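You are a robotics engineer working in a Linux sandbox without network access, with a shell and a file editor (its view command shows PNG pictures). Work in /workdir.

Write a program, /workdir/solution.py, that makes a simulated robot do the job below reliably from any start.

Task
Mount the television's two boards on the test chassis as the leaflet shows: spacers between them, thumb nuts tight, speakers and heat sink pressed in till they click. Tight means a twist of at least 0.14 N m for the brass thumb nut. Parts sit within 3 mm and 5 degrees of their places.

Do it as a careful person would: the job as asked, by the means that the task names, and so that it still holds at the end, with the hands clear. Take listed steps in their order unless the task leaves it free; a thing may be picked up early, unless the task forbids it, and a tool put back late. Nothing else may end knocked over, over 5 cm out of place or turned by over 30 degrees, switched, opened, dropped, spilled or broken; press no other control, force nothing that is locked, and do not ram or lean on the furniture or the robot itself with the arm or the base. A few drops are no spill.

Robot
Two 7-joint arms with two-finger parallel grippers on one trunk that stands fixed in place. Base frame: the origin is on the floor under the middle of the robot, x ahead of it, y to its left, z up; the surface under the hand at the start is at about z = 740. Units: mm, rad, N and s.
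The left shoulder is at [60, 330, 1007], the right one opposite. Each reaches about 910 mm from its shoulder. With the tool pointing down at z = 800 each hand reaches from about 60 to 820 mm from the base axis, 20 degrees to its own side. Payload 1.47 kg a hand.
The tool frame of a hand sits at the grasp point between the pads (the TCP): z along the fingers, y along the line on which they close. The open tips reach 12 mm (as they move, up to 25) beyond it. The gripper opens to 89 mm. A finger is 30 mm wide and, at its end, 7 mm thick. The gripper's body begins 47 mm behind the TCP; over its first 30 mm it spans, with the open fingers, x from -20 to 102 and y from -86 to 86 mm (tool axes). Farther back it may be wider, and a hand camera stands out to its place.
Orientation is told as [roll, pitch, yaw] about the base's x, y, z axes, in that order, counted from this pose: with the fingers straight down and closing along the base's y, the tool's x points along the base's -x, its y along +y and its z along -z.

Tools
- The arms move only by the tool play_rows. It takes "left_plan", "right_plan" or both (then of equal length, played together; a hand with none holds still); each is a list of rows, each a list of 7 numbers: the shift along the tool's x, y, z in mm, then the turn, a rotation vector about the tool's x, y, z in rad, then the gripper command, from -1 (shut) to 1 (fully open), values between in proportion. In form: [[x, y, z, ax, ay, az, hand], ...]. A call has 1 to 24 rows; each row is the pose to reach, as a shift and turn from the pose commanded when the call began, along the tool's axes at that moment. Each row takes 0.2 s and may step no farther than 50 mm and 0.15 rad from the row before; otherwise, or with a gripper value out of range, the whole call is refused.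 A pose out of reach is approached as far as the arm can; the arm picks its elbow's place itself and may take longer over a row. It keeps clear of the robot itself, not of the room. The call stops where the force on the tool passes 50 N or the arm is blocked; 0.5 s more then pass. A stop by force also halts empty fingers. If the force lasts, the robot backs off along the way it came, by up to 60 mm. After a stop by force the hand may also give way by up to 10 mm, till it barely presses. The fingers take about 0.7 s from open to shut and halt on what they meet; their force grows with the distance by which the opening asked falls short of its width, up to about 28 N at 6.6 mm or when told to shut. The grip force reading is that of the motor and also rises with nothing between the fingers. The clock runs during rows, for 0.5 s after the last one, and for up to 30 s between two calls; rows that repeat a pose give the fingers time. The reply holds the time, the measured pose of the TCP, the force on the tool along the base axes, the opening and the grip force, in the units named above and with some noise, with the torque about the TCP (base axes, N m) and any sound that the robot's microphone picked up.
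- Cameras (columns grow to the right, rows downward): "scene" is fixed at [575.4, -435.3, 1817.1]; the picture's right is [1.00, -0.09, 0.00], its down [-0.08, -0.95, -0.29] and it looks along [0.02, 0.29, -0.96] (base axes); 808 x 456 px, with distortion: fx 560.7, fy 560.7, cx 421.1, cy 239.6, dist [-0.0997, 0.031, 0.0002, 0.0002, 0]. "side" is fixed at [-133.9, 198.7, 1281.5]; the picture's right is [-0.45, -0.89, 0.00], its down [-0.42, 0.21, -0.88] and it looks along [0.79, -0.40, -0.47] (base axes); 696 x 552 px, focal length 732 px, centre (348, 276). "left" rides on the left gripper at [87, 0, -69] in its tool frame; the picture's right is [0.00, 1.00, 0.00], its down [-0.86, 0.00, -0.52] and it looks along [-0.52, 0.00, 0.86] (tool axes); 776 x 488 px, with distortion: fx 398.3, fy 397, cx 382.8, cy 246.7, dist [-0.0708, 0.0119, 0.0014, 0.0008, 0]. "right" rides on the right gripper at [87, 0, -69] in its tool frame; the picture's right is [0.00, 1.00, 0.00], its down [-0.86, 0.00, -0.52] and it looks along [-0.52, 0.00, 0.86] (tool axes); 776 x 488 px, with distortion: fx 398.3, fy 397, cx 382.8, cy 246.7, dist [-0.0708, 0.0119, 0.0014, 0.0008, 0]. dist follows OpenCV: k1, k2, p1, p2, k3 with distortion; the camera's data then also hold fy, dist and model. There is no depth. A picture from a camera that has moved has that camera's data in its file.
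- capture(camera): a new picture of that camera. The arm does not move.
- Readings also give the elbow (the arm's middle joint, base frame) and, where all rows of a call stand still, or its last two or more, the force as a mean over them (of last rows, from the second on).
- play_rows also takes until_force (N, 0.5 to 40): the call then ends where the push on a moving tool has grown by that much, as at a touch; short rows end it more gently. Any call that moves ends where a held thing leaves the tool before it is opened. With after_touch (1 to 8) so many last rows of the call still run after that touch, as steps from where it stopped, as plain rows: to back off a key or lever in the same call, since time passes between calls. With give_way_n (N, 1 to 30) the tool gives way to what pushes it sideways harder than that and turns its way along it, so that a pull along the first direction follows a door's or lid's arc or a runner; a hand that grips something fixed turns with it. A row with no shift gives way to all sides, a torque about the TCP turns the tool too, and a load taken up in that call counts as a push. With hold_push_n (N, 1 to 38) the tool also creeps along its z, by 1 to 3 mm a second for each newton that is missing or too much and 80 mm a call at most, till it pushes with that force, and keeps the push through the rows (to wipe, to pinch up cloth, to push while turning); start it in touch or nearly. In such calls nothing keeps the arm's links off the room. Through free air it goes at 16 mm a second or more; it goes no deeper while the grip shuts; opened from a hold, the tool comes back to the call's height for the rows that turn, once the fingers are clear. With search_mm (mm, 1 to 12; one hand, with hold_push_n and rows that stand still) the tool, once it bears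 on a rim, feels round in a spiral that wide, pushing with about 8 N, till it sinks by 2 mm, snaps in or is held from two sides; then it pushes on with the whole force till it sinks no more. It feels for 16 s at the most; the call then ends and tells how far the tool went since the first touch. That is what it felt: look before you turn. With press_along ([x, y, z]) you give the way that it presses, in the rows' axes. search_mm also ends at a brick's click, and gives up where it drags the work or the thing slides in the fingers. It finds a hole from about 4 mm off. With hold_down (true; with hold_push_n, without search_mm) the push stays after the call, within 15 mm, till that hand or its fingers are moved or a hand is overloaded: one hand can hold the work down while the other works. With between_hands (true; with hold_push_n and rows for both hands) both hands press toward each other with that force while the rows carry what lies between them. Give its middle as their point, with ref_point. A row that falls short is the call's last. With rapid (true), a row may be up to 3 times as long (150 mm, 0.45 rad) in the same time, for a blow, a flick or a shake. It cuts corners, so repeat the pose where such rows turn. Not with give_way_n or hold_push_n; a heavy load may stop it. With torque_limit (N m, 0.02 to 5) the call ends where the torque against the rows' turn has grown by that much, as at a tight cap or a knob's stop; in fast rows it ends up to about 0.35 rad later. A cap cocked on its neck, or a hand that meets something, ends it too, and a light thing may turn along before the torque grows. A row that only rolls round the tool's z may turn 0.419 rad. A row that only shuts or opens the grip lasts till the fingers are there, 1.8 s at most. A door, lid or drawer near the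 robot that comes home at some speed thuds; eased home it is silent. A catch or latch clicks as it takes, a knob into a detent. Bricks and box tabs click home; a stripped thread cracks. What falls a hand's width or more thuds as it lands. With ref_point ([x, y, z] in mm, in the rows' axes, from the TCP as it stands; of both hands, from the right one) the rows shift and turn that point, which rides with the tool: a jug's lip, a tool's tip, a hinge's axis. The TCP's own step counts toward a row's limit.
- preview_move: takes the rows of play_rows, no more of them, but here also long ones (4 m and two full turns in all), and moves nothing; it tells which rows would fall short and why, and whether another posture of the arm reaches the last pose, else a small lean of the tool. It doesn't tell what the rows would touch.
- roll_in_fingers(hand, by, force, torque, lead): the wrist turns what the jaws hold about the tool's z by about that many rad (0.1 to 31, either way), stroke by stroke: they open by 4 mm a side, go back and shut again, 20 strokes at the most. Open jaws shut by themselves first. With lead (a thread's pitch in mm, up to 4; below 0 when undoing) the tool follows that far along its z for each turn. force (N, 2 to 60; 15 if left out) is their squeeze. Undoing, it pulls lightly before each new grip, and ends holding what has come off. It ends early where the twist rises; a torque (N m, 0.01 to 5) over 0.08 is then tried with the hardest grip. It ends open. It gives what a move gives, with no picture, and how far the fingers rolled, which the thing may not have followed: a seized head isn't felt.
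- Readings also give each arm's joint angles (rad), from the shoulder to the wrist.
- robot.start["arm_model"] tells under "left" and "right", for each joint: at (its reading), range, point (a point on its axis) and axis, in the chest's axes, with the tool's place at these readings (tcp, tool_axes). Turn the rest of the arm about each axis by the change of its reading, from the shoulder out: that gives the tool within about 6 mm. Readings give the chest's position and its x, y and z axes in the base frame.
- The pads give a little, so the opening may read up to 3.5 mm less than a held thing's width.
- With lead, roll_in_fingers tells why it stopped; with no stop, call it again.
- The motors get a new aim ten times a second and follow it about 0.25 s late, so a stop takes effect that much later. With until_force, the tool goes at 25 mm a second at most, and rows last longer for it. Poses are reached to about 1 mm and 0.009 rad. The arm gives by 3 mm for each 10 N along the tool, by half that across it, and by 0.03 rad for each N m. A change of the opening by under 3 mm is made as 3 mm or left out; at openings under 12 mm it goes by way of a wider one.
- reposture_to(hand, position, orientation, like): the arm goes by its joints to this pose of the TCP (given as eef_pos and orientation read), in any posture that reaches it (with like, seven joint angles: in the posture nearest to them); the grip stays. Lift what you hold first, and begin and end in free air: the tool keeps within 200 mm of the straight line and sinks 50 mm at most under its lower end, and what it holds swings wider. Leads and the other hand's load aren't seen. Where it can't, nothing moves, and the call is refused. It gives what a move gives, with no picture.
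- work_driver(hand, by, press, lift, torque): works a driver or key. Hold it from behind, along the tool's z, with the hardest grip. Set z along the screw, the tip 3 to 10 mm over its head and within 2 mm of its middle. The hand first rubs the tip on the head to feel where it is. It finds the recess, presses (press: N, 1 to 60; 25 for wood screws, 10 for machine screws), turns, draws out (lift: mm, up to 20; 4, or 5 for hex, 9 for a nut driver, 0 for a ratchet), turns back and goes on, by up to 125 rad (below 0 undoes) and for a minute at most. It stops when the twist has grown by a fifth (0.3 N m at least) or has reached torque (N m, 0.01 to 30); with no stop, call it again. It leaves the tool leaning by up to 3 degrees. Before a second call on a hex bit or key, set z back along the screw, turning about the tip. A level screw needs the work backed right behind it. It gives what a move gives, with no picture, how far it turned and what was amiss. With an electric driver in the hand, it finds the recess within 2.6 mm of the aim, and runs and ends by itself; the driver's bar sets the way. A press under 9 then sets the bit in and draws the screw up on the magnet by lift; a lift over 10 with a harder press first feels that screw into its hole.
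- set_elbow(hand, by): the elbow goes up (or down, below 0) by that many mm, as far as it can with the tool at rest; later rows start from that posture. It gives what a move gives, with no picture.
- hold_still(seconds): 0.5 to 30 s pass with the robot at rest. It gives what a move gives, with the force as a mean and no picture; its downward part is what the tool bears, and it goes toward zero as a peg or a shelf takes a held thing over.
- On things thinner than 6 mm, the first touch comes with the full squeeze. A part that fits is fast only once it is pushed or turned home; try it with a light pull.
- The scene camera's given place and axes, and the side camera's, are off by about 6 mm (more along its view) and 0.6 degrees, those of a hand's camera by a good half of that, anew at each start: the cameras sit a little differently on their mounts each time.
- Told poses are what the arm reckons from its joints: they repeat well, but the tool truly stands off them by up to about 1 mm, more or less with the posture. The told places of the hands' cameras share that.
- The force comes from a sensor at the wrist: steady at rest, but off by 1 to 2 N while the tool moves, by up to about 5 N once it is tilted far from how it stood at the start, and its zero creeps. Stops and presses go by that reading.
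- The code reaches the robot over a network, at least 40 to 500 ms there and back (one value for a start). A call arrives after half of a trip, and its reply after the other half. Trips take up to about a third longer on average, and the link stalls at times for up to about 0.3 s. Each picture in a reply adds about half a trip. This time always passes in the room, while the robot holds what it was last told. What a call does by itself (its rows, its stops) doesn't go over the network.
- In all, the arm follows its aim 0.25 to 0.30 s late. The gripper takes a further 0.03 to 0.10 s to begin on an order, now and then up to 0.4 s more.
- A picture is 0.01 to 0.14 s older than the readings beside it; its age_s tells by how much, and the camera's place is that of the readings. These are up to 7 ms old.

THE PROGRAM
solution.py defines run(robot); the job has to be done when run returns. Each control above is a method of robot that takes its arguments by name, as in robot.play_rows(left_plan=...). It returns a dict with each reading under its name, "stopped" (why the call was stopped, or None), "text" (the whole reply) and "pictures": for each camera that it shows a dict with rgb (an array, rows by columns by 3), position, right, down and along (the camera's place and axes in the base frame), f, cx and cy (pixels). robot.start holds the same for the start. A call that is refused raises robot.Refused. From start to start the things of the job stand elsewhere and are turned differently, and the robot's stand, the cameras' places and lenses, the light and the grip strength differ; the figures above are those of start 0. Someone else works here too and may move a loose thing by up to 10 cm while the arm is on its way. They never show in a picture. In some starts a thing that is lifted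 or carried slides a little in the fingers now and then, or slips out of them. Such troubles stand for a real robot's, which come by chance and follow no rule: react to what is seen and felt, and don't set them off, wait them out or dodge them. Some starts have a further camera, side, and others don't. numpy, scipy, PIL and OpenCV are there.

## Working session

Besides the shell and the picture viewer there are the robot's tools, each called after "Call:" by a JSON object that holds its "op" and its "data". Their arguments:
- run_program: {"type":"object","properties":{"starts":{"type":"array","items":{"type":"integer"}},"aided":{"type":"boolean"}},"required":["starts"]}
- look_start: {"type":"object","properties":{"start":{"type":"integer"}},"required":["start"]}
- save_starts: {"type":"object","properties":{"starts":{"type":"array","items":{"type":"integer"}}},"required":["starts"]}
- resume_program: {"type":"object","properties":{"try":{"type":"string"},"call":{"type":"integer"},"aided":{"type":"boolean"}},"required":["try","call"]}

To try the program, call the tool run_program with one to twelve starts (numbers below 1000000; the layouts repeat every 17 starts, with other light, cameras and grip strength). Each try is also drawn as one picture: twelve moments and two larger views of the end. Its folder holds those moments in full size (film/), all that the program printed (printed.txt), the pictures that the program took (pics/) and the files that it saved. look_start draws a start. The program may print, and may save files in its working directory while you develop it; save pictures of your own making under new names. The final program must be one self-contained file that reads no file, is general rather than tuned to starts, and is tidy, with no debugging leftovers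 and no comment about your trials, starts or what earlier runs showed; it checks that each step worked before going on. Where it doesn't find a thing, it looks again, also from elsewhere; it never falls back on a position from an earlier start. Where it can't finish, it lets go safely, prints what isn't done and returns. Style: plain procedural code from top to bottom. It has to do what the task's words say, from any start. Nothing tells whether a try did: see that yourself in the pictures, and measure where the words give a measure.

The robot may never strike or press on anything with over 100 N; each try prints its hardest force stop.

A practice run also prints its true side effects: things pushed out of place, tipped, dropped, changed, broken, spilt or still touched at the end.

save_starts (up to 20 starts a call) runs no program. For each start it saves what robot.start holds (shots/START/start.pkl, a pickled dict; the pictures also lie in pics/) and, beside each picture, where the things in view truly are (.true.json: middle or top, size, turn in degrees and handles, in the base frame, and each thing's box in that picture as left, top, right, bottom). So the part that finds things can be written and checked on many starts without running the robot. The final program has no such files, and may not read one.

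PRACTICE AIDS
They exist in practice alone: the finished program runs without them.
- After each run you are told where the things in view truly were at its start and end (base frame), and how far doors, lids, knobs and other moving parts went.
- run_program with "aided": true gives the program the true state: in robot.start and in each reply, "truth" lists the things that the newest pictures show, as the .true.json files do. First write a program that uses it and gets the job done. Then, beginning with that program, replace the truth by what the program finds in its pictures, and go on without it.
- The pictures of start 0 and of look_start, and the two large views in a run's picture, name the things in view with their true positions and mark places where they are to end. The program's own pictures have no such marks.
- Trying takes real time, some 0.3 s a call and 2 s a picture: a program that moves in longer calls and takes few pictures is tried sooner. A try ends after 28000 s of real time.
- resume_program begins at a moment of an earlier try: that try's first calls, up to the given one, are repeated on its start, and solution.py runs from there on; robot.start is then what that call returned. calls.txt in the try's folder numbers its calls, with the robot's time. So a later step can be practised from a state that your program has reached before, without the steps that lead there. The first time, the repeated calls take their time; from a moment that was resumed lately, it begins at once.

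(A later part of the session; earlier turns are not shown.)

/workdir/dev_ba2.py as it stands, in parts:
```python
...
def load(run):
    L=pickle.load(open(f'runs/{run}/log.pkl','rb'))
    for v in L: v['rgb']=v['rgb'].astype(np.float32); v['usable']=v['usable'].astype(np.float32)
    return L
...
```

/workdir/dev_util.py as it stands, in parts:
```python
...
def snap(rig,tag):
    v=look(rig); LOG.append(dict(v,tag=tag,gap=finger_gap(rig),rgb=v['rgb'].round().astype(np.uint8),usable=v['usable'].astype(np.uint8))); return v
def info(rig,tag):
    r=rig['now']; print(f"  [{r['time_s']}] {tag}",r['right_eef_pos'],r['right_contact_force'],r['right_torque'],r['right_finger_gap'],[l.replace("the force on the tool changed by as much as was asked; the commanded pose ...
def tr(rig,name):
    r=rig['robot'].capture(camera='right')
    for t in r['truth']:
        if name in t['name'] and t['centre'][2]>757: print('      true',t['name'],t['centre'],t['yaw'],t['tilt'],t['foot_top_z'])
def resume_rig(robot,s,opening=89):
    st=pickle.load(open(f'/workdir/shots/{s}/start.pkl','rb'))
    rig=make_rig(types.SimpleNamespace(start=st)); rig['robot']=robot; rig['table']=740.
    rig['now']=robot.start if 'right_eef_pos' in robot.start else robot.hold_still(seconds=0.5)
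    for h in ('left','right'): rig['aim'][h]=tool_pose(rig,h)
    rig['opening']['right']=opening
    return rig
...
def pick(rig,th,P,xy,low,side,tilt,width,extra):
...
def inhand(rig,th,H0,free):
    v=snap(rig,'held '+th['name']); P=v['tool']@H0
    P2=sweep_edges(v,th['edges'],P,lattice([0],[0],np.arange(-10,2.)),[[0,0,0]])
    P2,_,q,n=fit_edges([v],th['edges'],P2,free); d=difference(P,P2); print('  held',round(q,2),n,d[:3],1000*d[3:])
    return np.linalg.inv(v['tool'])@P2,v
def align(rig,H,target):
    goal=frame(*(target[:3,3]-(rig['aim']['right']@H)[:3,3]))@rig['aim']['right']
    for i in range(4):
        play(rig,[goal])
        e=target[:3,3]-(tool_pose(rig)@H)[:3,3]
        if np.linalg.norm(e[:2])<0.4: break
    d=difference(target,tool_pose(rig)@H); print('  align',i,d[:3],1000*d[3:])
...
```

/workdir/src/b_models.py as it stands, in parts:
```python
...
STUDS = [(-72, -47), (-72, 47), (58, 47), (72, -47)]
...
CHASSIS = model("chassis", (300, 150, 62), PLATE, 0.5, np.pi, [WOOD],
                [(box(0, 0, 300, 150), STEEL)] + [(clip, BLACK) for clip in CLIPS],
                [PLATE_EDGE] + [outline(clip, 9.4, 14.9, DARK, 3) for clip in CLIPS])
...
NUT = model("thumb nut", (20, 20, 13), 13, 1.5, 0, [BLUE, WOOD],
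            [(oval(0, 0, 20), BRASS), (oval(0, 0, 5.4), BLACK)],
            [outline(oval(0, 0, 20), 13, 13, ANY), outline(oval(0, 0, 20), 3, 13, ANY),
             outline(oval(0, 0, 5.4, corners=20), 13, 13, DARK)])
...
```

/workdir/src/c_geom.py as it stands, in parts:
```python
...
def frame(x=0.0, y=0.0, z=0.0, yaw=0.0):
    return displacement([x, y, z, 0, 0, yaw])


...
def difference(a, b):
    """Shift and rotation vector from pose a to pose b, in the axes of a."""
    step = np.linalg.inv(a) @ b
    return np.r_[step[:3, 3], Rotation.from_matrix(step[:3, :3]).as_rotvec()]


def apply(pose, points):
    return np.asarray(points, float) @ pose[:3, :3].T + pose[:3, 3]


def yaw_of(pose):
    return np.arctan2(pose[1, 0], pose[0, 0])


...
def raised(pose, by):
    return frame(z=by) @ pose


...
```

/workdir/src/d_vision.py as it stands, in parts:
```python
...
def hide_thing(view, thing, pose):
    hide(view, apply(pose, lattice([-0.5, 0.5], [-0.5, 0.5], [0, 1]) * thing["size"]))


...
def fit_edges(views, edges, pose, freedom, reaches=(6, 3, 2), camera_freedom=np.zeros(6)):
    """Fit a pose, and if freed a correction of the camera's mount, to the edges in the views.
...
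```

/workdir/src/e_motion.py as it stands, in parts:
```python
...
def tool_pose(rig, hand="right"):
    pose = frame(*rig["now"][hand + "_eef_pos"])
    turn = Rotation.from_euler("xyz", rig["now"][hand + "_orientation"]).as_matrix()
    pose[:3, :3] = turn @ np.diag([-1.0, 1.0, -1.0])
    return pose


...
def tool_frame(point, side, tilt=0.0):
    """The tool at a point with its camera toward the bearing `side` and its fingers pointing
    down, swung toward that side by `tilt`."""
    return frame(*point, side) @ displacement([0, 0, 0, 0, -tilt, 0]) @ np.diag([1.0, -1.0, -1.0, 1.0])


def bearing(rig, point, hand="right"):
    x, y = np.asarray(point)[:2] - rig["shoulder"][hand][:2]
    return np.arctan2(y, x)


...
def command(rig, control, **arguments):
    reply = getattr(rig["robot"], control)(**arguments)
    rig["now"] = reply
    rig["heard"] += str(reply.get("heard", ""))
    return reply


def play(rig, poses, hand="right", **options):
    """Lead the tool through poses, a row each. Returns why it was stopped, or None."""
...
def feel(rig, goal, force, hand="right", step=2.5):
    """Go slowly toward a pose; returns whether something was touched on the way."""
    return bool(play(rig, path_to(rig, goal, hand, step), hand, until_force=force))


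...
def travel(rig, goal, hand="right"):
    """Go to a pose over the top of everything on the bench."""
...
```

```bash
cd /workdir; cat src/d_vision.py
```

```text
# ---------------------------------------------------------------- vision

def make_view(picture):
    """A picture with its camera's pose, lens and the mask of its usable pixels."""
    camera = np.eye(4)
    camera[:3] = np.c_[picture["right"], picture["down"], picture["along"], picture["position"]]
    rgb = cv2.GaussianBlur(np.asarray(picture["rgb"], np.float32), (0, 0), 0.7)
    return dict(rgb=rgb, camera=camera, usable=np.ones(rgb.shape[:2], np.float32),
                focal=np.array([picture["f"], picture.get("fy", picture["f"])]),
                centre=np.array([picture["cx"], picture["cy"]]),
                dist=np.array(picture.get("dist", np.zeros(5)), float))


def project(view, points, camera=None):
    """Pixels of points; those far outside the field of view land outside the picture."""
    local = apply(np.linalg.inv(view["camera"] if camera is None else camera), points)
    x, y = np.clip(local[..., :2] / np.maximum(local[..., 2:], 1.0), -1.5, 1.5).T
    k1, k2, p1, p2, k3 = view["dist"]
    r2 = x * x + y * y
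    gain = 1 + r2 * (k1 + r2 * (k2 + r2 * k3))
    bent = np.array([x * gain + 2 * p1 * x * y + p2 * (r2 + 2 * x * x),
                     y * gain + 2 * p2 * x * y + p1 * (r2 + 2 * y * y)]).T
    return bent * view["focal"] + view["centre"]


def sample(image, pixels):
    pixels = pixels.astype(np.float32)
    return cv2.remap(image, pixels[..., 0], pixels[..., 1], cv2.INTER_LINEAR)


def hide(view, points):
    """Mark the pixels behind the hull of these points as not usable."""
    hull = cv2.convexHull(project(view, points).round().astype(np.int32))
    cv2.fillConvexPoly(view["usable"], hull, 0)
    cv2.polylines(view["usable"], [hull], True, 0, 2)


def hide_fingers(view, gap):
    tip = tip_length(gap)
    for side in (-1, 1):
        for section in ([(0, 7, 0), (0, 11, 10), (0, 13, 40)], [(0, 20, 45), (0, 24, 56), (0, 40, 72)]):
            hide(view, apply(view["tool"], [[x, side * (gap / 2 + y), tip - back] for inner, outer, back in section
                                            for y in (inner, outer) for x in (-15, 15)]))


def hide_thing(view, thing, pose):
    hide(view, apply(pose, lattice([-0.5, 0.5], [-0.5, 0.5], [0, 1]) * thing["size"]))


def tip_length(gap):
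    """How far the fingertips stand beyond the TCP at an opening."""
    return np.interp(gap, [0, 20, 45, 70, 89], [24.3, 25.0, 23.6, 18.8, 12.5])


def colour_features(rgb):
    """Brightness and two hues, on which light and colour cast act mostly as offsets."""
    red, green, blue = np.moveaxis(rgb, -1, 0)
    total = red + green + blue + 40
    return np.dstack([np.log(total), 3 * (red - blue) / total,
                      3 * (2 * green - red - blue) / total]).astype(np.float32)


def drawing(thing, ground):
    """The thing seen from above on a ground colour, as colour features."""
    fine = 4 * thing["scale"]
    width, depth = 2 * np.ceil((thing["size"][:2] * 0.53 + 2) * thing["scale"]).astype(int) + 1
    image = np.full((4 * depth, 4 * width, 3), ground, np.float32)
    for corners, colour in thing["paint"]:
        pixels = corners * fine + [2 * width - 0.5, 2 * depth - 0.5]
        cv2.fillPoly(image, [(pixels * 16).round().astype(np.int32)], colour, shift=4)
    image = cv2.resize(image, (width, depth), interpolation=cv2.INTER_AREA)
    return colour_features(cv2.GaussianBlur(image, (0, 0), 0.9))


def match_drawing(view, thing, around, radius, yaw_range=np.pi, most=1):
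    """The poses within a radius of another, on its level, where the picture is most like the
    thing's drawing, as (likeness, pose), best first."""
    scale, diagonal = thing["scale"], np.linalg.norm(thing["size"][:2])
    half = int((radius + 0.55 * diagonal + 4) * scale)
    steps = np.arange(-half, half + 1) / scale
    grid = np.dstack([*np.meshgrid(steps, steps), np.full((len(steps),) * 2, thing["level"])])
    pixels = project(view, apply(around, grid))
    seen = sample(view["usable"], pixels) > 0.99
    if seen.sum() < 0.5 * thing["size"][0] * thing["size"][1] * scale ** 2:
        return []
    top = colour_features(sample(view["rgb"], pixels))
    top[~seen] = np.median(top[seen], axis=0)
    drawings = [drawing(thing, ground) for ground in thing["ground"]]
    yaw_range = min(yaw_range, thing["turn"] / 2)
    best = np.full(top.shape[:2], -1.0, np.float32)
    best_yaw = np.zeros_like(best)
    for yaw in np.linspace(-yaw_range, yaw_range, 2 * int(np.ceil(yaw_range / 0.07)) + 1):
        turn = cv2.getRotationMatrix2D((half, half), np.degrees(yaw), 1)
        turned = cv2.warpAffine(top, turn, best.shape, borderMode=cv2.BORDER_REPLICATE)
        likeness = np.max([cv2.matchTemplate(turned, d, cv2.TM_CCOEFF_NORMED) for d in drawings], axis=0)
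        likeness = np.pad(likeness, [(n // 2, n // 2) for n in drawings[0].shape[:2]])
        likeness = cv2.warpAffine(likeness, turn, best.shape, flags=cv2.INTER_LINEAR | cv2.WARP_INVERSE_MAP)
        best_yaw[likeness > best] = yaw
        best = np.maximum(best, likeness)
    best[~seen | (np.hypot(grid[..., 0], grid[..., 1]) > radius)] = -1
    found = []
    while len(found) < most and best.max() > 0.3:
        row, column = np.unravel_index(best.argmax(), best.shape)
        found.append((best[row, column], around @ frame(steps[column], steps[row], 0, best_yaw[row, column])))
        cv2.circle(best, (int(column), int(row)), int(0.8 * thing["size"][:2].min() * scale), -1, -1)
    return found


def edge_points(view, edges, pose, camera):
    """A thing's edge points as the camera sees them, their pixels and the way across them."""
    eye = apply(np.linalg.inv(pose), camera[:3, 3])
    facing = np.sum((eye[:2] - edges[:, :2]) * edges[:, 4:6], axis=1) > 0
    points = np.c_[edges[:, :2], np.where(facing, edges[:, 2], edges[:, 3])]
    tangents = np.c_[-edges[:, 5], edges[:, 4], np.zeros(len(edges))]
    pixels = project(view, apply(pose, points), camera)
    along = project(view, apply(pose, points + 0.2 * tangents), camera) - pixels
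    along /= np.linalg.norm(along, axis=1, keepdims=True) + 1e-9
    return points, pixels, along[:, ::-1] * [-1, 1]


def strength(steps, edges):
    """How well steps of colour (..., edge point, 3) are what the edge points expect."""
    weights = edges[:, 6:9]
    return np.where(weights.any(axis=1), np.sum(steps * weights, axis=-1), 0.6 * np.linalg.norm(steps, axis=-1))


def sweep_edges(view, edges, pose, shifts, turns):
    """Of a pose turned and shifted in each of these ways, the one whose edges show best."""
    best = (-1.0, pose)
    for turn in turns:
        turned = pose @ displacement([0, 0, 0, *turn])
        points, _, across = edge_points(view, edges, turned, view["camera"])
        pixels = project(view, apply(turned, points) + (shifts @ pose[:3, :3].T)[:, None])
        over, along = (sample(view["rgb"], pixels - way) - sample(view["rgb"], pixels + way)
                       for way in (1.5 * across, 1.5 * across[:, ::-1] * [-1, 1]))
        clear = strength(over, edges) - 0.6 * np.linalg.norm(along, axis=-1)
        seen = sample(view["usable"], pixels) > 0.99
        scores = np.sum(seen * np.clip(clear / (np.abs(clear) + 10), -0.2, 1), axis=1) / (seen.sum(axis=1) + 10)
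        if scores.max() > best[0]:
            best = (scores.max(), pose @ displacement([*shifts[scores.argmax()], *turn]))
    return best[1]


def find_edges(view, edges, pose, camera, reach):
    """For a thing's edge points in view: the point, the pixel of the strongest fitting edge
    within reach, the direction across it, and whether there was such an edge."""
    points, pixels, across = edge_points(view, edges, pose, camera)
    offsets = np.arange(-reach - 1, reach + 1.1, 0.5)
    lines = pixels + offsets[:, None, None] * across
    profile = sum(sample(view["rgb"], lines + k * across[:, ::-1] * [-1, 1]) for k in (-1, 0, 1)) / 3
    slope = strength(profile[:-2] - profile[2:], edges).T
    inner = slope[:, 1:-1]
    peaks = (inner >= slope[:, :-2]) & (inner > slope[:, 2:])
    index = np.argmax(inner * peaks * np.exp(-0.5 * (offsets[2:-2] / reach) ** 2), axis=1)
    before, peak, after = (slope[np.arange(len(edges)), index + k] for k in (0, 1, 2))
    found = (peak > 2.5) & (peak >= before) & (peak > after)
    offset = offsets[index + 2] + 0.25 * (before - after) / np.minimum(before - 2 * peak + after, -1e-3)
    seen = sample(view["usable"], pixels + np.array([-2.0, 0, 2.0])[:, None, None] * across).min(axis=0) > 0.99
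    return points[seen], (pixels + offset[:, None] * across)[seen], across[seen], found[seen]


def fit_edges(views, edges, pose, freedom, reaches=(6, 3, 2), camera_freedom=np.zeros(6)):
    """Fit a pose, and if freed a correction of the camera's mount, to the edges in the views.

    The freedoms are the spreads to expect in the three shifts and turns, 0 for fixed. Returns
    the pose, the correction, the share of visible edge points that fit and their number."""
    spread = np.r_[freedom, camera_freedom]
    free = spread > 0

    def unpack(values):
        full = np.zeros(12)
        full[free] = values * spread[free]
        return pose @ displacement(full[:6]), displacement(full[6:])

    def misses(values, matches):
        fitted, mount = unpack(values)
        return np.concatenate([
            np.sum((project(view, apply(fitted, points), view["camera"] @ mount) - pixels) * across, axis=1)[found]
            for view, (points, pixels, across, found) in zip(views, matches)])

    values = np.zeros(free.sum())
    for reach in reaches:
        fitted, mount = unpack(values)
        matches = [find_edges(view, edges, fitted, view["camera"] @ mount, reach) for view in views]
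        soft = max(0.4, reach / 5)

        def cost(values):
            miss = misses(values, matches) / soft
            return np.r_[np.sign(miss) * np.sqrt(np.log1p(miss ** 2)), 0.7 * values]

        values = least_squares(cost, values, max_nfev=15).x
    good = int(np.sum(np.abs(misses(values, matches)) < 1.3))
    return *unpack(values), good / max(1, sum(len(match[0]) for match in matches)), good



def lattice(*axes):
    """All points whose coordinates are taken from these lists."""
    return np.stack(np.meshgrid(*axes), axis=-1).reshape(-1, len(axes)).astype(float)


def measure(view, thing, guess, within=7.0):
    """The pose on its level of a thing that lies near a guess, and the share of its edges that fit."""
    steps = np.linspace(-within, within, 21)
    turns = np.linspace(-0.1, 0.1, 5 + 2 * int(thing["size"].max() / 40)) if thing["turn"] else [0]
    pose = sweep_edges(view, thing["edges"], guess, lattice(steps, steps, [0]), lattice([0], [0], turns))
    pose, _, share, count = fit_edges([view], thing["edges"], pose, [2, 2, 0, 0, 0, 0.05 * bool(thing["turn"])], (4, 2, 2))
    return pose, share * (count > 0.3 * len(thing["edges"]))
```

```bash
cd /workdir; cat src/e_motion.py dev_util.py dev_p.py build.sh
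```

```text
# ---------------------------------------------------------------- the arms

ARM_LENGTH, WRIST_BACK, WRIST_OFFSET = 648.0, 247.0, 76.0
FINGER_HALF_WIDTH = 15.0
SHUT = 0.0


class Trouble(Exception):
    """A step can't be done."""


def make_rig(robot):
    """Everything that is known about the robot, to be passed from step to step."""
    start = robot.start
    chest = np.array(start["chest position"], float)
    rig = dict(robot=robot, now=start, aim={}, opening={}, shoulder={}, heard="")
    for hand in ("left", "right"):
        rig["aim"][hand] = tool_pose(rig, hand)
        rig["opening"][hand] = start[hand + "_finger_gap"]
        rig["shoulder"][hand] = chest + start["arm_model"][hand]["point"][0]
    rig["told_mount"] = np.linalg.inv(tool_pose(rig)) @ make_view(start["pictures"]["right"])["camera"]
    rig["correction"] = np.eye(4)
    return rig


def tool_pose(rig, hand="right"):
    pose = frame(*rig["now"][hand + "_eef_pos"])
    turn = Rotation.from_euler("xyz", rig["now"][hand + "_orientation"]).as_matrix()
    pose[:3, :3] = turn @ np.diag([-1.0, 1.0, -1.0])
    return pose


def finger_gap(rig, hand="right"):
    return rig["now"][hand + "_finger_gap"]


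def tool_frame(point, side, tilt=0.0):
    """The tool at a point with its camera toward the bearing `side` and its fingers pointing
    down, swung toward that side by `tilt`."""
    return frame(*point, side) @ displacement([0, 0, 0, 0, -tilt, 0]) @ np.diag([1.0, -1.0, -1.0, 1.0])


def bearing(rig, point, hand="right"):
    x, y = np.asarray(point)[:2] - rig["shoulder"][hand][:2]
    return np.arctan2(y, x)


def spare_reach(rig, tool, hand="right"):
    """How far the arm is from being stretched at a pose of the tool."""
    back = tool[:3, 3] - WRIST_BACK * tool[:3, 2] - rig["shoulder"][hand]
    along = back @ tool[:3, 2]
    return ARM_LENGTH - np.hypot(along, np.linalg.norm(back - along * tool[:3, 2]) - WRIST_OFFSET)


def command(rig, control, **arguments):
    reply = getattr(rig["robot"], control)(**arguments)
    rig["now"] = reply
    rig["heard"] += str(reply.get("heard", ""))
    return reply


def play(rig, poses, hand="right", **options):
    """Lead the tool through poses, a row each. Returns why it was stopped, or None."""
    grip = float(np.interp(rig["opening"][hand], [0, 21.5, 44.8, 88.8], [-1, -0.5, 0, 1]))
    for first in range(0, len(poses), 20):
        part = poses[first:first + 20]
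        rows = [[*map(float, difference(rig["aim"][hand], pose)), grip] for pose in part]
        stopped = command(rig, "play_rows", **{hand + "_plan": rows}, **options)["stopped"]
        trust = 1.0 if stopped else 0.5
        rig["aim"][hand] = part[-1] @ displacement(trust * difference(part[-1], tool_pose(rig, hand)))
        if stopped:
            return stopped
    return None


def swing_and_side(tool):
    """A tool's orientation as its swing from pointing down and the bearing of its camera."""
    axis = np.cross([0, 0, -1.0], tool[:3, 2])
    swing = axis / (np.linalg.norm(axis) + 1e-12) * np.arccos(np.clip(-tool[2, 2], -1, 1))
    x, y, _ = Rotation.from_rotvec(-swing).apply(tool[:3, 0].copy())
    return swing, np.arctan2(y, x)


def path_to(rig, goal, hand, step):
    """Poses on the straight line to a goal, turning the way that keeps the wrist in its range."""
    start = rig["aim"][hand]
    (swing_0, side_0), (swing_1, side_1) = swing_and_side(start), swing_and_side(goal)
    turn = wrap(side_1 - side_0)
    if abs(turn) > 0.5:
        wound = rig["now"][hand + "_joint angles"][6] * (-1 if hand == "right" else 1)
        sweep = bearing(rig, goal[:3, 3], hand) - bearing(rig, start[:3, 3], hand)
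        turn = wrap(wound + turn - sweep) - wound + sweep
    angle = np.hypot(turn, np.linalg.norm(swing_1 - swing_0))
    count = max(1, int(np.ceil(max(np.linalg.norm(goal[:3, 3] - start[:3, 3]) / step, angle / 0.12))))
    return [displacement([*(start[:3, 3] + t * (goal[:3, 3] - start[:3, 3])), *(swing_0 + t * (swing_1 - swing_0))])
            @ tool_frame((0, 0, 0), side_0 + t * turn) for t in np.arange(1, count + 1) / count]


def move(rig, goal, hand="right", step=35.0):
    """Go through free air to a pose and see that the tool got there."""
    for _ in range(3):
        stopped = play(rig, path_to(rig, goal, hand, step), hand)
        miss = difference(goal, tool_pose(rig, hand))
        if not stopped and np.linalg.norm(miss[:3]) < 1.5 and np.linalg.norm(miss[3:]) < 0.02:
            return
        if stopped:
            raise Trouble(f"the {hand} arm was stopped on its way: {stopped}")
        rig["aim"][hand] = tool_pose(rig, hand)
    raise Trouble(f"the {hand} arm can't reach {goal[:3, 3].round()}")


def feel(rig, goal, force, hand="right", step=2.5):
    """Go slowly toward a pose; returns whether something was touched on the way."""
    return bool(play(rig, path_to(rig, goal, hand, step), hand, until_force=force))


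def rise(rig, height, hand="right"):
    """Go straight up until the TCP is at least that high."""
    aim = rig["aim"][hand]
    if aim[2, 3] < height - 1:
        move(rig, raised(aim, height - aim[2, 3]), hand, step=20)


def travel(rig, goal, hand="right"):
    """Go to a pose over the top of everything on the bench."""
    height = rig["table"] + 125
    if apart(rig["aim"][hand], goal) > 12 or np.linalg.norm(difference(rig["aim"][hand], goal)[3:]) > 0.2:
        rise(rig, height, hand)
        if goal[2, 3] < height - 1:
            move(rig, raised(goal, height - goal[2, 3]), hand)
    move(rig, goal, hand, step=35 if goal[2, 3] >= height - 1 else 15)


def set_fingers(rig, opening, hand="right"):
    if opening != rig["opening"][hand]:
        rig["opening"][hand] = opening
        play(rig, [rig["aim"][hand]], hand)


def look(rig):
    """A view from the right hand's camera."""
    view = make_view(rig["robot"].capture(camera="right")["pictures"]["right"])
    view["tool"] = view["camera"] @ np.linalg.inv(rig["told_mount"])
    view["camera"] = view["camera"] @ rig["correction"]
    hide_fingers(view, finger_gap(rig))
    return view



import pickle,types
np.set_printoptions(precision=2,suppress=True,linewidth=200)
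LOG=[]
def snap(rig,tag):
    v=look(rig); LOG.append(dict(v,tag=tag,gap=finger_gap(rig),rgb=v['rgb'].round().astype(np.uint8),usable=v['usable'].astype(np.uint8))); return v
def info(rig,tag):
    r=rig['now']; print(f"  [{r['time_s']}] {tag}",r['right_eef_pos'],r['right_contact_force'],r['right_torque'],r['right_finger_gap'],[l.replace("the force on the tool changed by as much as was asked; the commanded pose now lies on the row's line, as far along as the tool got","TOUCH") for l in r['text'].split('\n') if not l.startswith(('left','right_','right joints','chest','time_s'))],[k for k in r if not k.startswith(('left','right','chest','stopped')) and k not in('text','time_s','pictures','truth')])
def tr(rig,name):
    r=rig['robot'].capture(camera='right')
    for t in r['truth']:
        if name in t['name'] and t['centre'][2]>757: print('      true',t['name'],t['centre'],t['yaw'],t['tilt'],t['foot_top_z'])
def resume_rig(robot,s,opening=89):
    st=pickle.load(open(f'/workdir/shots/{s}/start.pkl','rb'))
    rig=make_rig(types.SimpleNamespace(start=st)); rig['robot']=robot; rig['table']=740.
    rig['now']=robot.start if 'right_eef_pos' in robot.start else robot.hold_still(seconds=0.5)
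    for h in ('left','right'): rig['aim'][h]=tool_pose(rig,h)
    rig['opening']['right']=opening
    return rig
def grip_pose(P,xy,low,side,tilt,gap):
    tip=apply(P,[*xy,low+15*np.sin(tilt)])
    return tool_frame(tip,yaw_of(P)+side,tilt)@frame(z=-tip_length(gap))
def pick(rig,th,P,xy,low,side,tilt,width,extra):
    set_fingers(rig,width+extra)
    G=grip_pose(P,xy,low,side,tilt,width)
    travel(rig,raised(G,45))
    v=snap(rig,'hover '+th['name'])
    P2,q=measure(v,th,P); print(th['name'],q,difference(P,P2)); P=P2
    G=grip_pose(P,xy,low,side,tilt,width)
    move(rig,raised(G,22),step=15); play(rig,[raised(G,22)]); feel(rig,G,6,step=4)
    set_fingers(rig,0); info(rig,'shut')
    v=snap(rig,'shut '+th['name'])
    P2,q=measure(v,th,P,3); print('  shut',q,difference(P,P2))
    H0=np.linalg.inv(v['tool'])@P2
    move(rig,raised(G,20),step=5); rise(rig,865)
    return H0
def inhand(rig,th,H0,free):
    v=snap(rig,'held '+th['name']); P=v['tool']@H0
    P2=sweep_edges(v,th['edges'],P,lattice([0],[0],np.arange(-10,2.)),[[0,0,0]])
    P2,_,q,n=fit_edges([v],th['edges'],P2,free); d=difference(P,P2); print('  held',round(q,2),n,d[:3],1000*d[3:])
    return np.linalg.inv(v['tool'])@P2,v
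def align(rig,H,target):
    goal=frame(*(target[:3,3]-(rig['aim']['right']@H)[:3,3]))@rig['aim']['right']
    for i in range(4):
        play(rig,[goal])
        e=target[:3,3]-(tool_pose(rig)@H)[:3,3]
        if np.linalg.norm(e[:2])<0.4: break
    d=difference(target,tool_pose(rig)@H); print('  align',i,d[:3],1000*d[3:])
def lower(rig,H,target,force,tag):
    z=(tool_pose(rig)@H)[2,3]
    t=feel(rig,raised(rig['aim']['right'],target[2,3]-z),force); info(rig,tag); print('     foot at',difference(target,tool_pose(rig)@H)[:3],(tool_pose(rig)@H)[2,3]); return t
def run(robot):
    try: run_(robot)
    finally: pickle.dump(LOG,open('log.pkl','wb'))
def run_(robot):
    rig=resume_rig(robot,12,28)
    C,corr=pickle.load(open('/workdir/v/cal12.pkl','rb')); rig['correction']=corr
    u=yaw_of(C); stud=STUDS[0]
    for xy in ((409,78),(356,79),(357,125)):
        try:
            H=pick(rig,NUT,frame(*xy,748,u+np.pi/2),(0,0),4,0,0,20,12); print(H[:3,3])
            S=C@frame(*stud,62); side=bearing(rig,S[:3,3])+2.1
            travel(rig,tool_frame(apply(S,[0,0,12+28]),side)); break
        except Trouble as e: print(e); info(rig,'lost')
    H,v=inhand(rig,NUT,H,[.5,.5,2,0,0,0]); print(H[:3,3])
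    hide_thing(v,NUT,v['tool']@H)
    C2,_,q,n=fit_edges([v],CHASSIS['edges'],C,[2,2,1,.002,.002,.005]); print('chassis',difference(C,C2),q,n)
    S=C2@frame(*stud,62)
    align(rig,H,raised(S,2)); snap(rig,'above')
    t=feel(rig,raised(rig['aim']['right'],-12),4,step=1.0); info(rig,'touch'); print(difference(S,tool_pose(rig)@H)[:3],(np.linalg.inv(S)@tool_pose(rig))[:3,3]); tr(rig,'nut')
    print(rig['now']['text'])
    A=raised(rig['aim']['right'],-1.3); play(rig,[A]*3); info(rig,'preload')
    pivot=frame(*H[:3,3]*[1,0,0])
    for k in range(5):
        play(rig,[A@pivot@frame(yaw=0.14*(6*k+i+1))@np.linalg.inv(pivot) for i in range(6)]); info(rig,f'turn {k}'); print('    ',[l for l in rig['now']['text'].split('\n') if 'joint' in l and 'right' in l])
    tr(rig,'nut'); snap(rig,'turned')
    A=rig['aim']['right']; t=feel(rig,raised(A,4),5,step=.5); info(rig,'pull')
    if not t: return
    for by in (6.28,6.28,12.56):
        r=command(rig,'roll_in_fingers',hand='right',by=by,force=15,torque=0.2,lead=1.0); info(rig,'roll'); print(r['right_orientation'],r['right_joint angles']); tr(rig,'nut'); snap(rig,'rolled')
#!/bin/sh
cat src/[a-e]_*.py "$@" > solution.py
```

```bash
cd /workdir; cat dev_run1.py; cat devlib.py dev_geo.py dev_mont.py; cat runs/016_start12/printed.txt | cut -c1-260; ls runs
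```

```text
import pickle
np.set_printoptions(precision=2,suppress=True,linewidth=200)
LOG=[]
def snap(rig,tag):
    v=look(rig); LOG.append(dict(v,tag=tag,gap=finger_gap(rig),rgb=v['rgb'].round().astype(np.uint8),usable=v['usable'].astype(np.uint8))); return v
def info(rig,tag):
    r=rig['now']; print(f"  [{r['time_s']}] {tag}",(r['stopped'] or '')[:70],r['right_eef_pos'],r['right_contact_force'],r['right_torque'],r['right_finger_gap'],{k:v for k,v in r.items() if not k.startswith(('left','right','chest')) and k not in('stopped','text','time_s','pictures','truth')},[l for l in r['text'].split('\n') if not l.startswith(('left','right','chest','time_s'))])
def tpose(t): return frame(*t['centre'][:2],t['foot_top_z'][0],np.radians(t['yaw']))
def grip_pose(P,xy,low,side,tilt,gap):
    tip=apply(P,[*xy,low+15*np.sin(tilt)])
    return tool_frame(tip,yaw_of(P)+side,tilt)@frame(z=-tip_length(gap))
def pick(rig,th,P,xy,low,side,tilt,width,extra,free):
    set_fingers(rig,width+extra)
    G=grip_pose(P,xy,low,side,tilt,width)
    travel(rig,raised(G,55))
    v=snap(rig,'hover '+th['name'])
    m=match_drawing(v,th,P,8,0.1)
    P2,_,q,n=fit_edges([v],th['edges'],m[0][1],[3,3,0,0,0,.1 if th['turn'] else 0]); print(th['name'],m[0][0],q,n,difference(P,P2)); P=P2
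    G=grip_pose(P,xy,low,side,tilt,width)
    move(rig,raised(G,22),step=15); feel(rig,G,6,step=4); info(rig,'down')
    set_fingers(rig,0); info(rig,'shut')
    v=snap(rig,'shut '+th['name'])
    H0=np.linalg.inv(v['tool'])@P
    P2,_,q,n=fit_edges([v],th['edges'],P,free); print('  shut',q,n,difference(P,P2))
    move(rig,raised(G,20),step=5); rise(rig,865); info(rig,'up')
    return H0
def inhand(rig,th,H0,free):
    v=snap(rig,'held '+th['name']); P=v['tool']@H0
    P2,_,q,n=max((fit_edges([v],th['edges'],raised(P,dz),free) for dz in (0,-3,-6)),key=lambda f:f[3]); d=difference(P,P2); print('  held',round(q,2),n,d[:3],1000*d[3:])
    return np.linalg.inv(v['tool'])@P2
def align(rig,H,target):
    for i in range(4):
        e=target[:3,3]-(tool_pose(rig)@H)[:3,3]
        if np.linalg.norm(e[:2])<0.3: break
        play(rig,[frame(*e)@rig['aim']['right']])
    d=difference(target,tool_pose(rig)@H); print('  align',i,d[:3],1000*d[3:])
def lower(rig,H,target,force,tag):
    z=(tool_pose(rig)@H)[2,3]
    t=feel(rig,raised(rig['aim']['right'],target[2,3]-z),force); info(rig,tag); print('     foot at',difference(target,tool_pose(rig)@H)[:3],(tool_pose(rig)@H)[2,3]); return t
def run(robot):
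    try: run_(robot)
    finally: pickle.dump(LOG,open('log.pkl','wb'))
def run_(robot):
    rig=make_rig(robot); rig['table']=740.
    T=robot.start['truth']; get=lambda n:[tpose(t) for t in T if n in t['name']]
    C=get('chassis')[0]; u=yaw_of(C)
    move(rig,frame(250,400,1100)@np.diag([-1.,1,-1,1]),'left')
    views=[]
    for side,xy in ((160,(0,0)),(90,(0,0)),(20,(0,0)),(90,(-60,30)),(90,(60,30))):
        travel(rig,tool_frame(apply(C,[*xy,170]),u+np.radians(side))); views.append(snap(rig,'cal'))
    C,corr,q,n=fit_edges(views,CHASSIS['edges'],C,[10,10,0,0,0,.1],(14,8,4,2,2),[4,4,6,.01,.01,.01]); d=difference(np.eye(4),corr); print('cal',d[:3],1000*d[3:],q,n,C[:3,3])
    for v in views:
        v['camera']=v['camera']@corr; P,_,q,n=fit_edges([v],CHASSIS['edges'],C,[3,3,0,0,0,.1]); print('   ',difference(C,P)*[1,1,1,1e3,1e3,1e3],q)
    rig['correction']=corr
    def chassis(C,edges):
        travel(rig,tool_frame(apply(C,[0,20,170]),yaw_of(C)+np.pi/2)); v=snap(rig,'chassis')
        P,_,q,n=fit_edges([v],edges,C,[3,3,0,0,0,.1]); print('chassis',difference(C,P)*[1,1,1,1e3,1e3,1e3],q,n); return P
    for k,(P,seat) in enumerate(zip(get('speaker'),SEATS)):
        free=[1,3,4,.05,.01,.03]
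        H=pick(rig,SPEAKER,P,(0,0),7,np.pi/2,0,34,14,free)
        tg=C@frame(*seat,PLATE)
        travel(rig,raised(tg,25)@np.linalg.inv(H)); H=inhand(rig,SPEAKER,H,free)
        move(rig,raised(tg,10)@np.linalg.inv(H),step=10); align(rig,H,raised(tg,10))
        lower(rig,H,raised(tg,-2),5,'touch')
        for f in (12,20,30):
            play(rig,[rig['aim']['right']]*6,hold_push_n=f); info(rig,f'push {f}'); print('     foot',(tool_pose(rig)@H)[2,3])
        play(rig,[raised(rig['aim']['right'],5)]); info(rig,'unload')
        set_fingers(rig,46); rise(rig,865)
    C=chassis(C,PLATE_EDGE)
    def board(th,P,xy,low,side,tilt,width,extra,z):
        free=[3,3,4,.05,.05,.05]
        H=pick(rig,th,P,xy,low,side,tilt,width,extra,free)
        tg=raised(C,z); up=raised(C,62+15)
        travel(rig,up@np.linalg.inv(H)); H=inhand(rig,th,H,free)
        up=raised(C,62+3); move(rig,up@np.linalg.inv(H),step=10); align(rig,H,up)
        lower(rig,H,raised(C,52),8,'enter')
        lower(rig,H,tg,8,'seat')
        snap(rig,'seated'); set_fingers(rig,width+extra); rise(rig,880)
        return H
    board(SUPPLY,get('orange')[0],(0,0),5,np.pi/2,np.radians(25),16,10,10)
    def small(th,P,stud,low,width,z):
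        free=[.7,.7,4,.005,.005,0]
        P=frame(*P[:3,3],u+np.pi/2)
        H=pick(rig,th,P,(0,0),low,0,0,width,12,free)
        S=C@frame(*stud,62)
        travel(rig,raised(S,15)@np.linalg.inv(H)); H=inhand(rig,th,H,free)
        move(rig,raised(S,3)@np.linalg.inv(H),step=10); align(rig,H,raised(S,3))
        lower(rig,H,raised(S,-10),8,'enter')
        return H,S
    C=chassis(C,PLATE_EDGE)
    for P,stud in zip(get('spacer'),STUDS):
        H,S=small(SPACER,P,stud,12,13,0)
        lower(rig,H,raised(S,-48),8,'seat'); set_fingers(rig,21); rise(rig,865)
    C=chassis(C,PLATE_EDGE)
    board(SIGNAL,get('green')[0],(-10,-16),5,0,np.radians(30),14,14,35)
    C=chassis(C,PLATE_EDGE)
    pickle.dump((C,corr),open('state.pkl','wb'))
    for P,stud in list(zip(get('nut'),STUDS))[:1]:
        H,S=small(NUT,P,stud,5,20,0)
        snap(rig,'nut'); pickle.dump((C,corr,H),open('state.pkl','wb'))
import numpy as np, cv2, pickle
from scipy.spatial.transform import Rotation as Rot
R0=np.diag([-1.,1,-1])
def Rz(a): return Rot.from_rotvec([0,0,a]).as_matrix()
def Ry(a): return Rot.from_rotvec([0,a,0]).as_matrix()
def Rx(a): return Rot.from_rotvec([a,0,0]).as_matrix()
def rpy2R(o): return Rot.from_euler('xyz',o).as_matrix()@R0
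def R2rpy(R): return Rot.from_matrix(R@R0.T).as_euler('xyz')
def camK(p):
    K=np.array([[p['f'],0,p['cx']],[0,p.get('fy',p['f']),p['cy']],[0,0,1.]])
    return K,np.array(p.get('dist',[0,0,0,0,0]),float)
def camR(p): return np.array([p['right'],p['down'],p['along']],float)
def project(p,P):
    K,d=camK(p); Q=(np.asarray(P,float).reshape(-1,3)-p['position'])@camR(p).T
    return cv2.projectPoints(Q,np.zeros(3),np.zeros(3),K,d)[0].reshape(-1,2)
def rays(p,uv):
    K,d=camK(p)
    n=cv2.undistortPointsIter(np.asarray(uv,float).reshape(-1,1,2),K,d,None,None,(3,30,1e-6)).reshape(-1,2)
    return np.c_[n,np.ones(len(n))]@camR(p)
def onplane(p,uv,z):
    r=rays(p,uv); o=np.asarray(p['position'],float)
    return o+r*((z-o[2])/r[:,2:3])
def triang(ps,uvs):
    A=np.zeros((3,3));b=np.zeros(3)
    for p,uv in zip(ps,uvs):
        r=rays(p,uv)[0]; r/=np.linalg.norm(r); M=np.eye(3)-np.outer(r,r); A+=M; b+=M@p['position']
    return np.linalg.solve(A,b)
def pose(r,h): return np.array(r[h+'_eef_pos'],float),rpy2R(r[h+'_orientation'])
def goto(robot,st,h,p,R,g=1.0,step=40,**kw):
    for _ in range(6):
        p0,Ra=pose(st,h)
        d=Ra.T@(np.asarray(p,float)-p0); w=Rot.from_matrix(Ra.T@R).as_rotvec()
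        n=max(1,int(np.ceil(max(np.linalg.norm(d)/step,np.linalg.norm(w)/0.14))))
        m=min(n,24)
        rows=[[*(d*(i+1)/n),*(w*(i+1)/n),g] for i in range(m)]
        rows=[[float(x) for x in r] for r in rows]
        st=robot.play_rows(**{h+'_plan':rows},**kw)
        if n<=24 or st['stopped']: break
    return st
CAM=np.array([87.,0,-69])
def look_pose(target,dist,R):
    al=R@np.array([-0.5185,0,0.855])
    return np.asarray(target,float)-al*dist-R@CAM
def ortho(p,c,yaw,z,W,H,s=4):
    """top view of the plane z, centred on c, u to the right, v up, s px a mm"""
    u=(np.arange(int(W*s))+0.5)/s-W/2; v=H/2-(np.arange(int(H*s))+0.5)/s
    U,V=np.meshgrid(u,v); ca,sa=np.cos(yaw),np.sin(yaw)
    P=np.stack([c[0]+ca*U-sa*V,c[1]+sa*U+ca*V,np.full_like(U,z)],-1)
    uv=project(p,P.reshape(-1,3)).reshape(*U.shape,2).astype(np.float32)
    return cv2.remap(p['rgb'],uv[...,0],uv[...,1],cv2.INTER_CUBIC)
def grid(im,W,H,s,step=10):
    im=np.ascontiguousarray(im[...,::-1]); o=im.copy()
    for a in range(-int(W/2//step)*step,int(W/2)+1,step):
        x=int((a+W/2)*s); cv2.line(o,(x,0),(x,im.shape[0]),(255,0,255),1); cv2.putText(im,str(a),(x-10,12),0,0.35,(255,255,255),1); cv2.putText(o,str(a),(x-10,12),0,0.35,(255,255,255),1)
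    for a in range(-int(H/2//step)*step,int(H/2)+1,step):
        y=int((H/2-a)*s); cv2.line(o,(0,y),(im.shape[1],y),(255,0,255),1); cv2.putText(im,str(a),(2,y+4),0,0.35,(255,255,255),1); cv2.putText(o,str(a),(2,y+4),0,0.35,(255,255,255),1)
    return cv2.addWeighted(im,0.7,o,0.3,0)
import json,glob
def truth(s):
    th={}
    for f in sorted(glob.glob(f'shots/{s}/pics/*.true.json')):
        for t in json.load(open(f))['things']: th[(t['name'],tuple(t['centre']))]=t
    return lambda n:[t for k,t in th.items() if n in k[0]]
def loc(t,uv):
    a=np.radians(t['yaw']); return np.array(t['centre'][:2])+Rz(a)[:2,:2]@uv
SHO={'left':np.array([60,330.,1007]),'right':np.array([60,-330.,1007])}
def margin(h,p,z):
    d=np.asarray(p)-247*z-SHO[h]; a=d@z; b=np.linalg.norm(d-a*z)
    return 648.8-np.hypot(a,b-76)
def toolR(al,tilt=0,roll=0):
    return Rz(al)@Ry(-tilt)@Rx(roll)@np.diag([1.,-1,-1])
import pickle,glob
exec(''.join(open(f).read() for f in sorted(glob.glob('src/[a-d]_*.py'))))
import devlib
np.set_printoptions(precision=3,suppress=True,linewidth=200)
def viewof(p):
    v=make_view(p); T=np.eye(4); T[:3,3]=p['tcp'][0]; T[:3,:3]=p['tcp'][1]; v['tool']=T; hide_fingers(v,p['gap']); return v
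def overlay(v,edges,pose,cam=None,reach=2):
    im=v['rgb'][...,::-1].copy(); im[v['usable']<1]=im[v['usable']<1]*0.7+[60,0,0]
    im=np.clip(im,0,255).astype(np.uint8)
    if edges is not None:
        pts,px,ac,f=find_edges(v,edges,pose,v['camera'] if cam is None else cam,reach)
        pp=project(v,apply(pose,pts),cam)
        for a,b,ok in zip(pp,px,f):
            cv2.circle(im,tuple((a*16).astype(int)),12,(0,255,0) if ok and np.linalg.norm(a-b)<1.3 else (0,0,255),-1,cv2.LINE_AA,4)
    return im
if __name__=='__main__':
    sh=pickle.load(open('v/shots12.pkl','rb'))
    V=[viewof(p) for p in sh]
    import time
    for th,idx,c,z in ((CHASSIS,range(6),(482,-163),740),(SUPPLY,range(6,12),(362,-495),760),(SIGNAL,range(6,12),(508,-497),760),(REST,range(21,24),(435,-496),740),(PARTS_BOARD,range(12,18),(459,77),740),(SPEAKER,range(12,18),(540,40),748),(SPACER,range(12,18),(458,31),748),(NUT,range(12,18),(409,78),748),(HEAT_SINK,range(12,18),(459,77),748)):
        print(th['name']); 
        for i in idx:
            t=time.time(); m=match_drawing(V[i],th,frame(*c,z,-1.4),25)
            if not m: print('   none'); continue
            P,_,q,n=fit_edges([V[i]],th['edges'],m[0][1],[5,5,0,0,0,.1 if th['turn'] else 0])
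            print('  ',round(float(m[0][0]),2),P[:3,3],np.degrees(yaw_of(P)).round(2),round(q,2),n,round(time.time()-t,2)); P0=P
        P,_,q,n=fit_edges([V[i] for i in idx],th['edges'],P0,[5,5,5,0,0,.1 if th['turn'] else 0]); print('   all',P[:3,3],q)
    from dev_mont import mont
    mont([overlay(V[i],None,None) for i in (0,18,19)]+[overlay(V[22],REST['edges'],frame(435,-495.5,740,np.radians(-90.76)))],'v/a.png',2,776)
import cv2, numpy as np, sys
def mont(files, out, cols=3, w=640):
    ims=[]
    for f in files:
        im=cv2.imread(f) if isinstance(f,str) else f
        h=int(im.shape[0]*w/im.shape[1])
        im=cv2.resize(im,(w,h),interpolation=cv2.INTER_AREA if w<im.shape[1] else cv2.INTER_CUBIC)
        ims.append(im)
    H=max(i.shape[0] for i in ims)
    ims=[np.pad(i,((0,H-i.shape[0]),(0,0),(0,0))) for i in ims]
    while len(ims)%cols: ims.append(np.zeros_like(ims[0]))
    cv2.imwrite(out,np.vstack([np.hstack(ims[i:i+cols]) for i in range(0,len(ims),cols)]))
if __name__=='__main__':
    mont(sys.argv[4:],sys.argv[1],int(sys.argv[2]),int(sys.argv[3]))
thumb nut 0.9880952380952381 [-0.89 -0.35  0.    0.    0.    0.  ]
  [28.5] shut [407.6, 77.8, 777.0] [0.0, 0.0, 0.1] [0.0, 0.0, 0.01] 19.5 [] []
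  shut 1.0 [ 0.16 -0.03  0.    0.    0.    0.  ]
[-0.55  0.91 28.82]
  held 1.0 58 [-1.82  0.01 -1.96] [ 0. -0.  0.]
[-2.37  0.89 30.77]
chassis [-0.76  0.02  0.64 -0.   -0.    0.  ] 0.8956043956043956 326
  align 0 [-0.38 -0.06 -0.43] [    3.16     8.65 -2063.76]
  [43.1] touch [430.7, -90.3, 831.7] [-0.4, -0.4, 0.5] [0.02, -0.02, 0.0] 19.5 ['stopped in row 7 (right hand): TOUCH'] []
[ 0.01  0.04 -1.73] [-0.16 -2.65 29.03]
      true brass thumb nut [431.0, -90.0, 809.0] 61.0 1 [802.0, 815.0]
time_s: 43.1
left_eef_pos: [250.3, 399.5, 1099.6]
left_orientation: [0.0, 0.0, 0.0]
left_contact_force: [0.1, 0.0, -0.1]
left_torque: [0.01, 0.01, 0.0]
left_finger_gap: 88.8
left_gripper_force: 0.1
left_joint angles: [0.806, -1.19, -0.463, 2.32, -0.459, 1.934, -2.691]
left_elbow: [-98.8, 530.1, 1159.9]
right_eef_pos: [430.7, -90.3, 831.7]
right_orientation: [0.003, 0.0, -0.475]
right_contact_force: [-0.4, -0.4, 0.5]
right_torque: [0.02, -0.02, 0.0]
right_finger_gap: 19.5
right_gripper_force: 28.1
right_joint angles: [0.815, 0.12, -0.241, 2.332, 0.047, 0.691, -2.128]
right_elbow: [128.0, -276.1, 1291.8]
right joints allow a turn about the tool's z of: [5.236, -0.873]
chest position: [0.0, -0.1, 1006.8]
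chest axes: [[1.0, 0.0, 0.0], [0.0, 1.0, 0.0], [0.0, 0.0, 1.0]]
stopped in row 7 (right hand): the force on the tool changed by as much as was asked; the commanded pose now lies on the row's line, as far along as the tool got
  [44.7] preload [430.9, -90.1, 831.7] [0.0, -0.1, 2.6] [-0.01, 0.0, 0.0] 19.5 [] []
  [46.6] turn 0 [432.2, -88.5, 831.1] [-0.4, -0.7, 5.2] [-0.02, 0.0, 0.01] 19.5 [] []
     ['right_joint angles: [0.853, 0.129, -0.278, 2.321, 0.051, 0.696, -1.293]', "right joints allow a turn about the tool's z of: [5.061, -1.745]"]
  [48.5] turn 1 [433.9, -89.0, 831.3] [0.8, 0.1, 4.3] [0.01, -0.02, 0.01] 19.5 [] []
     ['right_joint angles: [0.892, 0.133, -0.319, 2.318, 0.065, 0.695, -0.461]', "right joints allow a turn about the tool's z of: [4.189, -2.618]"]
  [50.4] turn 2 [435.8, -90.9, 831.4] [0.1, -0.5, 6.2] [-0.04, 0.01, 0.01] 19.5 [] []
     ['right_joint angles: [0.932, 0.136, -0.368, 2.318, 0.087, 0.695, 0.356]', "right joints allow a turn about the tool's z of: [2.793, -3.491]"]
  [52.3] turn 3 [434.8, -92.6, 831.3] [0.3, -0.7, 6.0] [0.0, 0.02, 0.01] 19.5 [] []
     ['right_joint angles: [1.073, 0.143, -0.511, 2.318, 0.113, 0.702, 1.173]', "right joints allow a turn about the tool's z of: [1.92, -4.189]"]
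  [54.2] turn 4 [433.3, -93.1, 831.3] [0.4, 0.0, 7.3] [0.02, -0.03, 0.01] 19.5 [] []
     ['right_joint angles: [1.127, 0.143, -0.565, 2.327, 0.127, 0.698, 2.0]', "right joints allow a turn about the tool's z of: [1.047, -5.061]"]
      true brass thumb nut [434.0, -93.0, 809.0] -180.0 1 [802.0, 815.0]
  [57.1] pull [432.2, -94.6, 831.6] [0.1, -0.2, 0.4] [0.02, 0.01, 0.01] 19.5 [] []
002_start12
003_start12
004_start12
005_start12
006_start5
007_start5
008_start12
009_start12
010_start12
011_start12
012_start12
013_start12
014_start12
015_start12
016_start12
```

View /workdir/start0/pics/000_scene.png

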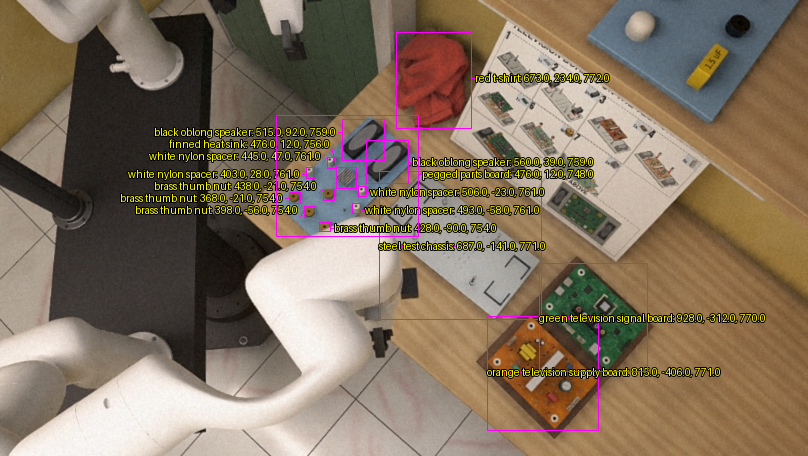

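```bash
cd /workdir; cat > dev_p.py <<'EOF'
def run_(robot):
    rig=resume_rig(robot,12,28)
    C,corr=pickle.load(open('/workdir/v/cal12.pkl','rb')); rig['correction']=corr
    u=yaw_of(C); stud=STUDS[0]
    for xy in ((409,78),(356,79),(357,125)):
        try:
            H=pick(rig,NUT,frame(*xy,748,u+np.pi/2),(0,0),4,0,0,20,12); print(H[:3,3])
            S=C@frame(*stud,62); side=bearing(rig,S[:3,3])+2.1
            travel(rig,tool_frame(apply(S,[0,0,5+29]),side)); break
        except Trouble as e: print(e); info(rig,'lost')
    H2,v=inhand(rig,NUT,H,[.5,.5,0.2,0,0,0]); print(H2[:3,3])
    hide_thing(v,NUT,v['tool']@H)
    C2,_,q,n=fit_edges([v],CHASSIS['edges'],C,[2,2,1,.002,.002,.005]); print('chassis',difference(C,C2),q,n)
    S=C2@frame(*stud,62)
    align(rig,H,raised(S,2)); snap(rig,'above')
    A=rig['aim']['right']; best=(1e9,None)
    for dx,dy in [(0,0),(.7,0),(-.7,0),(0,.7),(0,-.7),(1.4,0),(-1.4,0),(0,1.4),(0,-1.4)]:
        B=A@frame(dx,dy); play(rig,[B])
        t=feel(rig,raised(B,-12),5,step=1.0); d=difference(S,tool_pose(rig)@H)[:3]; print('peck',dx,dy,t,d,rig['now']['right_contact_force'])
        if d[2]<best[0]-.5: best=(d[2],B)
        play(rig,[B])
    B=best[1]; play(rig,[B]); t=feel(rig,raised(B,-12),5,step=1.0); info(rig,'touch')
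    tr(rig,'nut')
    A=raised(rig['aim']['right'],-1.8); play(rig,[A]*3); info(rig,'preload')
    pivot=frame(*H[:3,3]*[1,0,0])
    for k in range(5):
        play(rig,[A@pivot@frame(yaw=0.14*(6*k+i+1))@np.linalg.inv(pivot) for i in range(6)]); info(rig,f'turn {k}')
    tr(rig,'nut'); snap(rig,'turned')
    A=rig['aim']['right']; t=feel(rig,raised(A,4),5,step=.5); info(rig,'pull')
    if not t: return
    for by in (6.28,6.28,12.56):
        r=command(rig,'roll_in_fingers',hand='right',by=by,force=15,torque=0.2,lead=1.0); info(rig,'roll'); print(r['right_orientation'],r['right_joint angles']); tr(rig,'nut'); snap(rig,'rolled')
EOF
./build.sh dev_util.py dev_p.py
```

```text
(no output)
```

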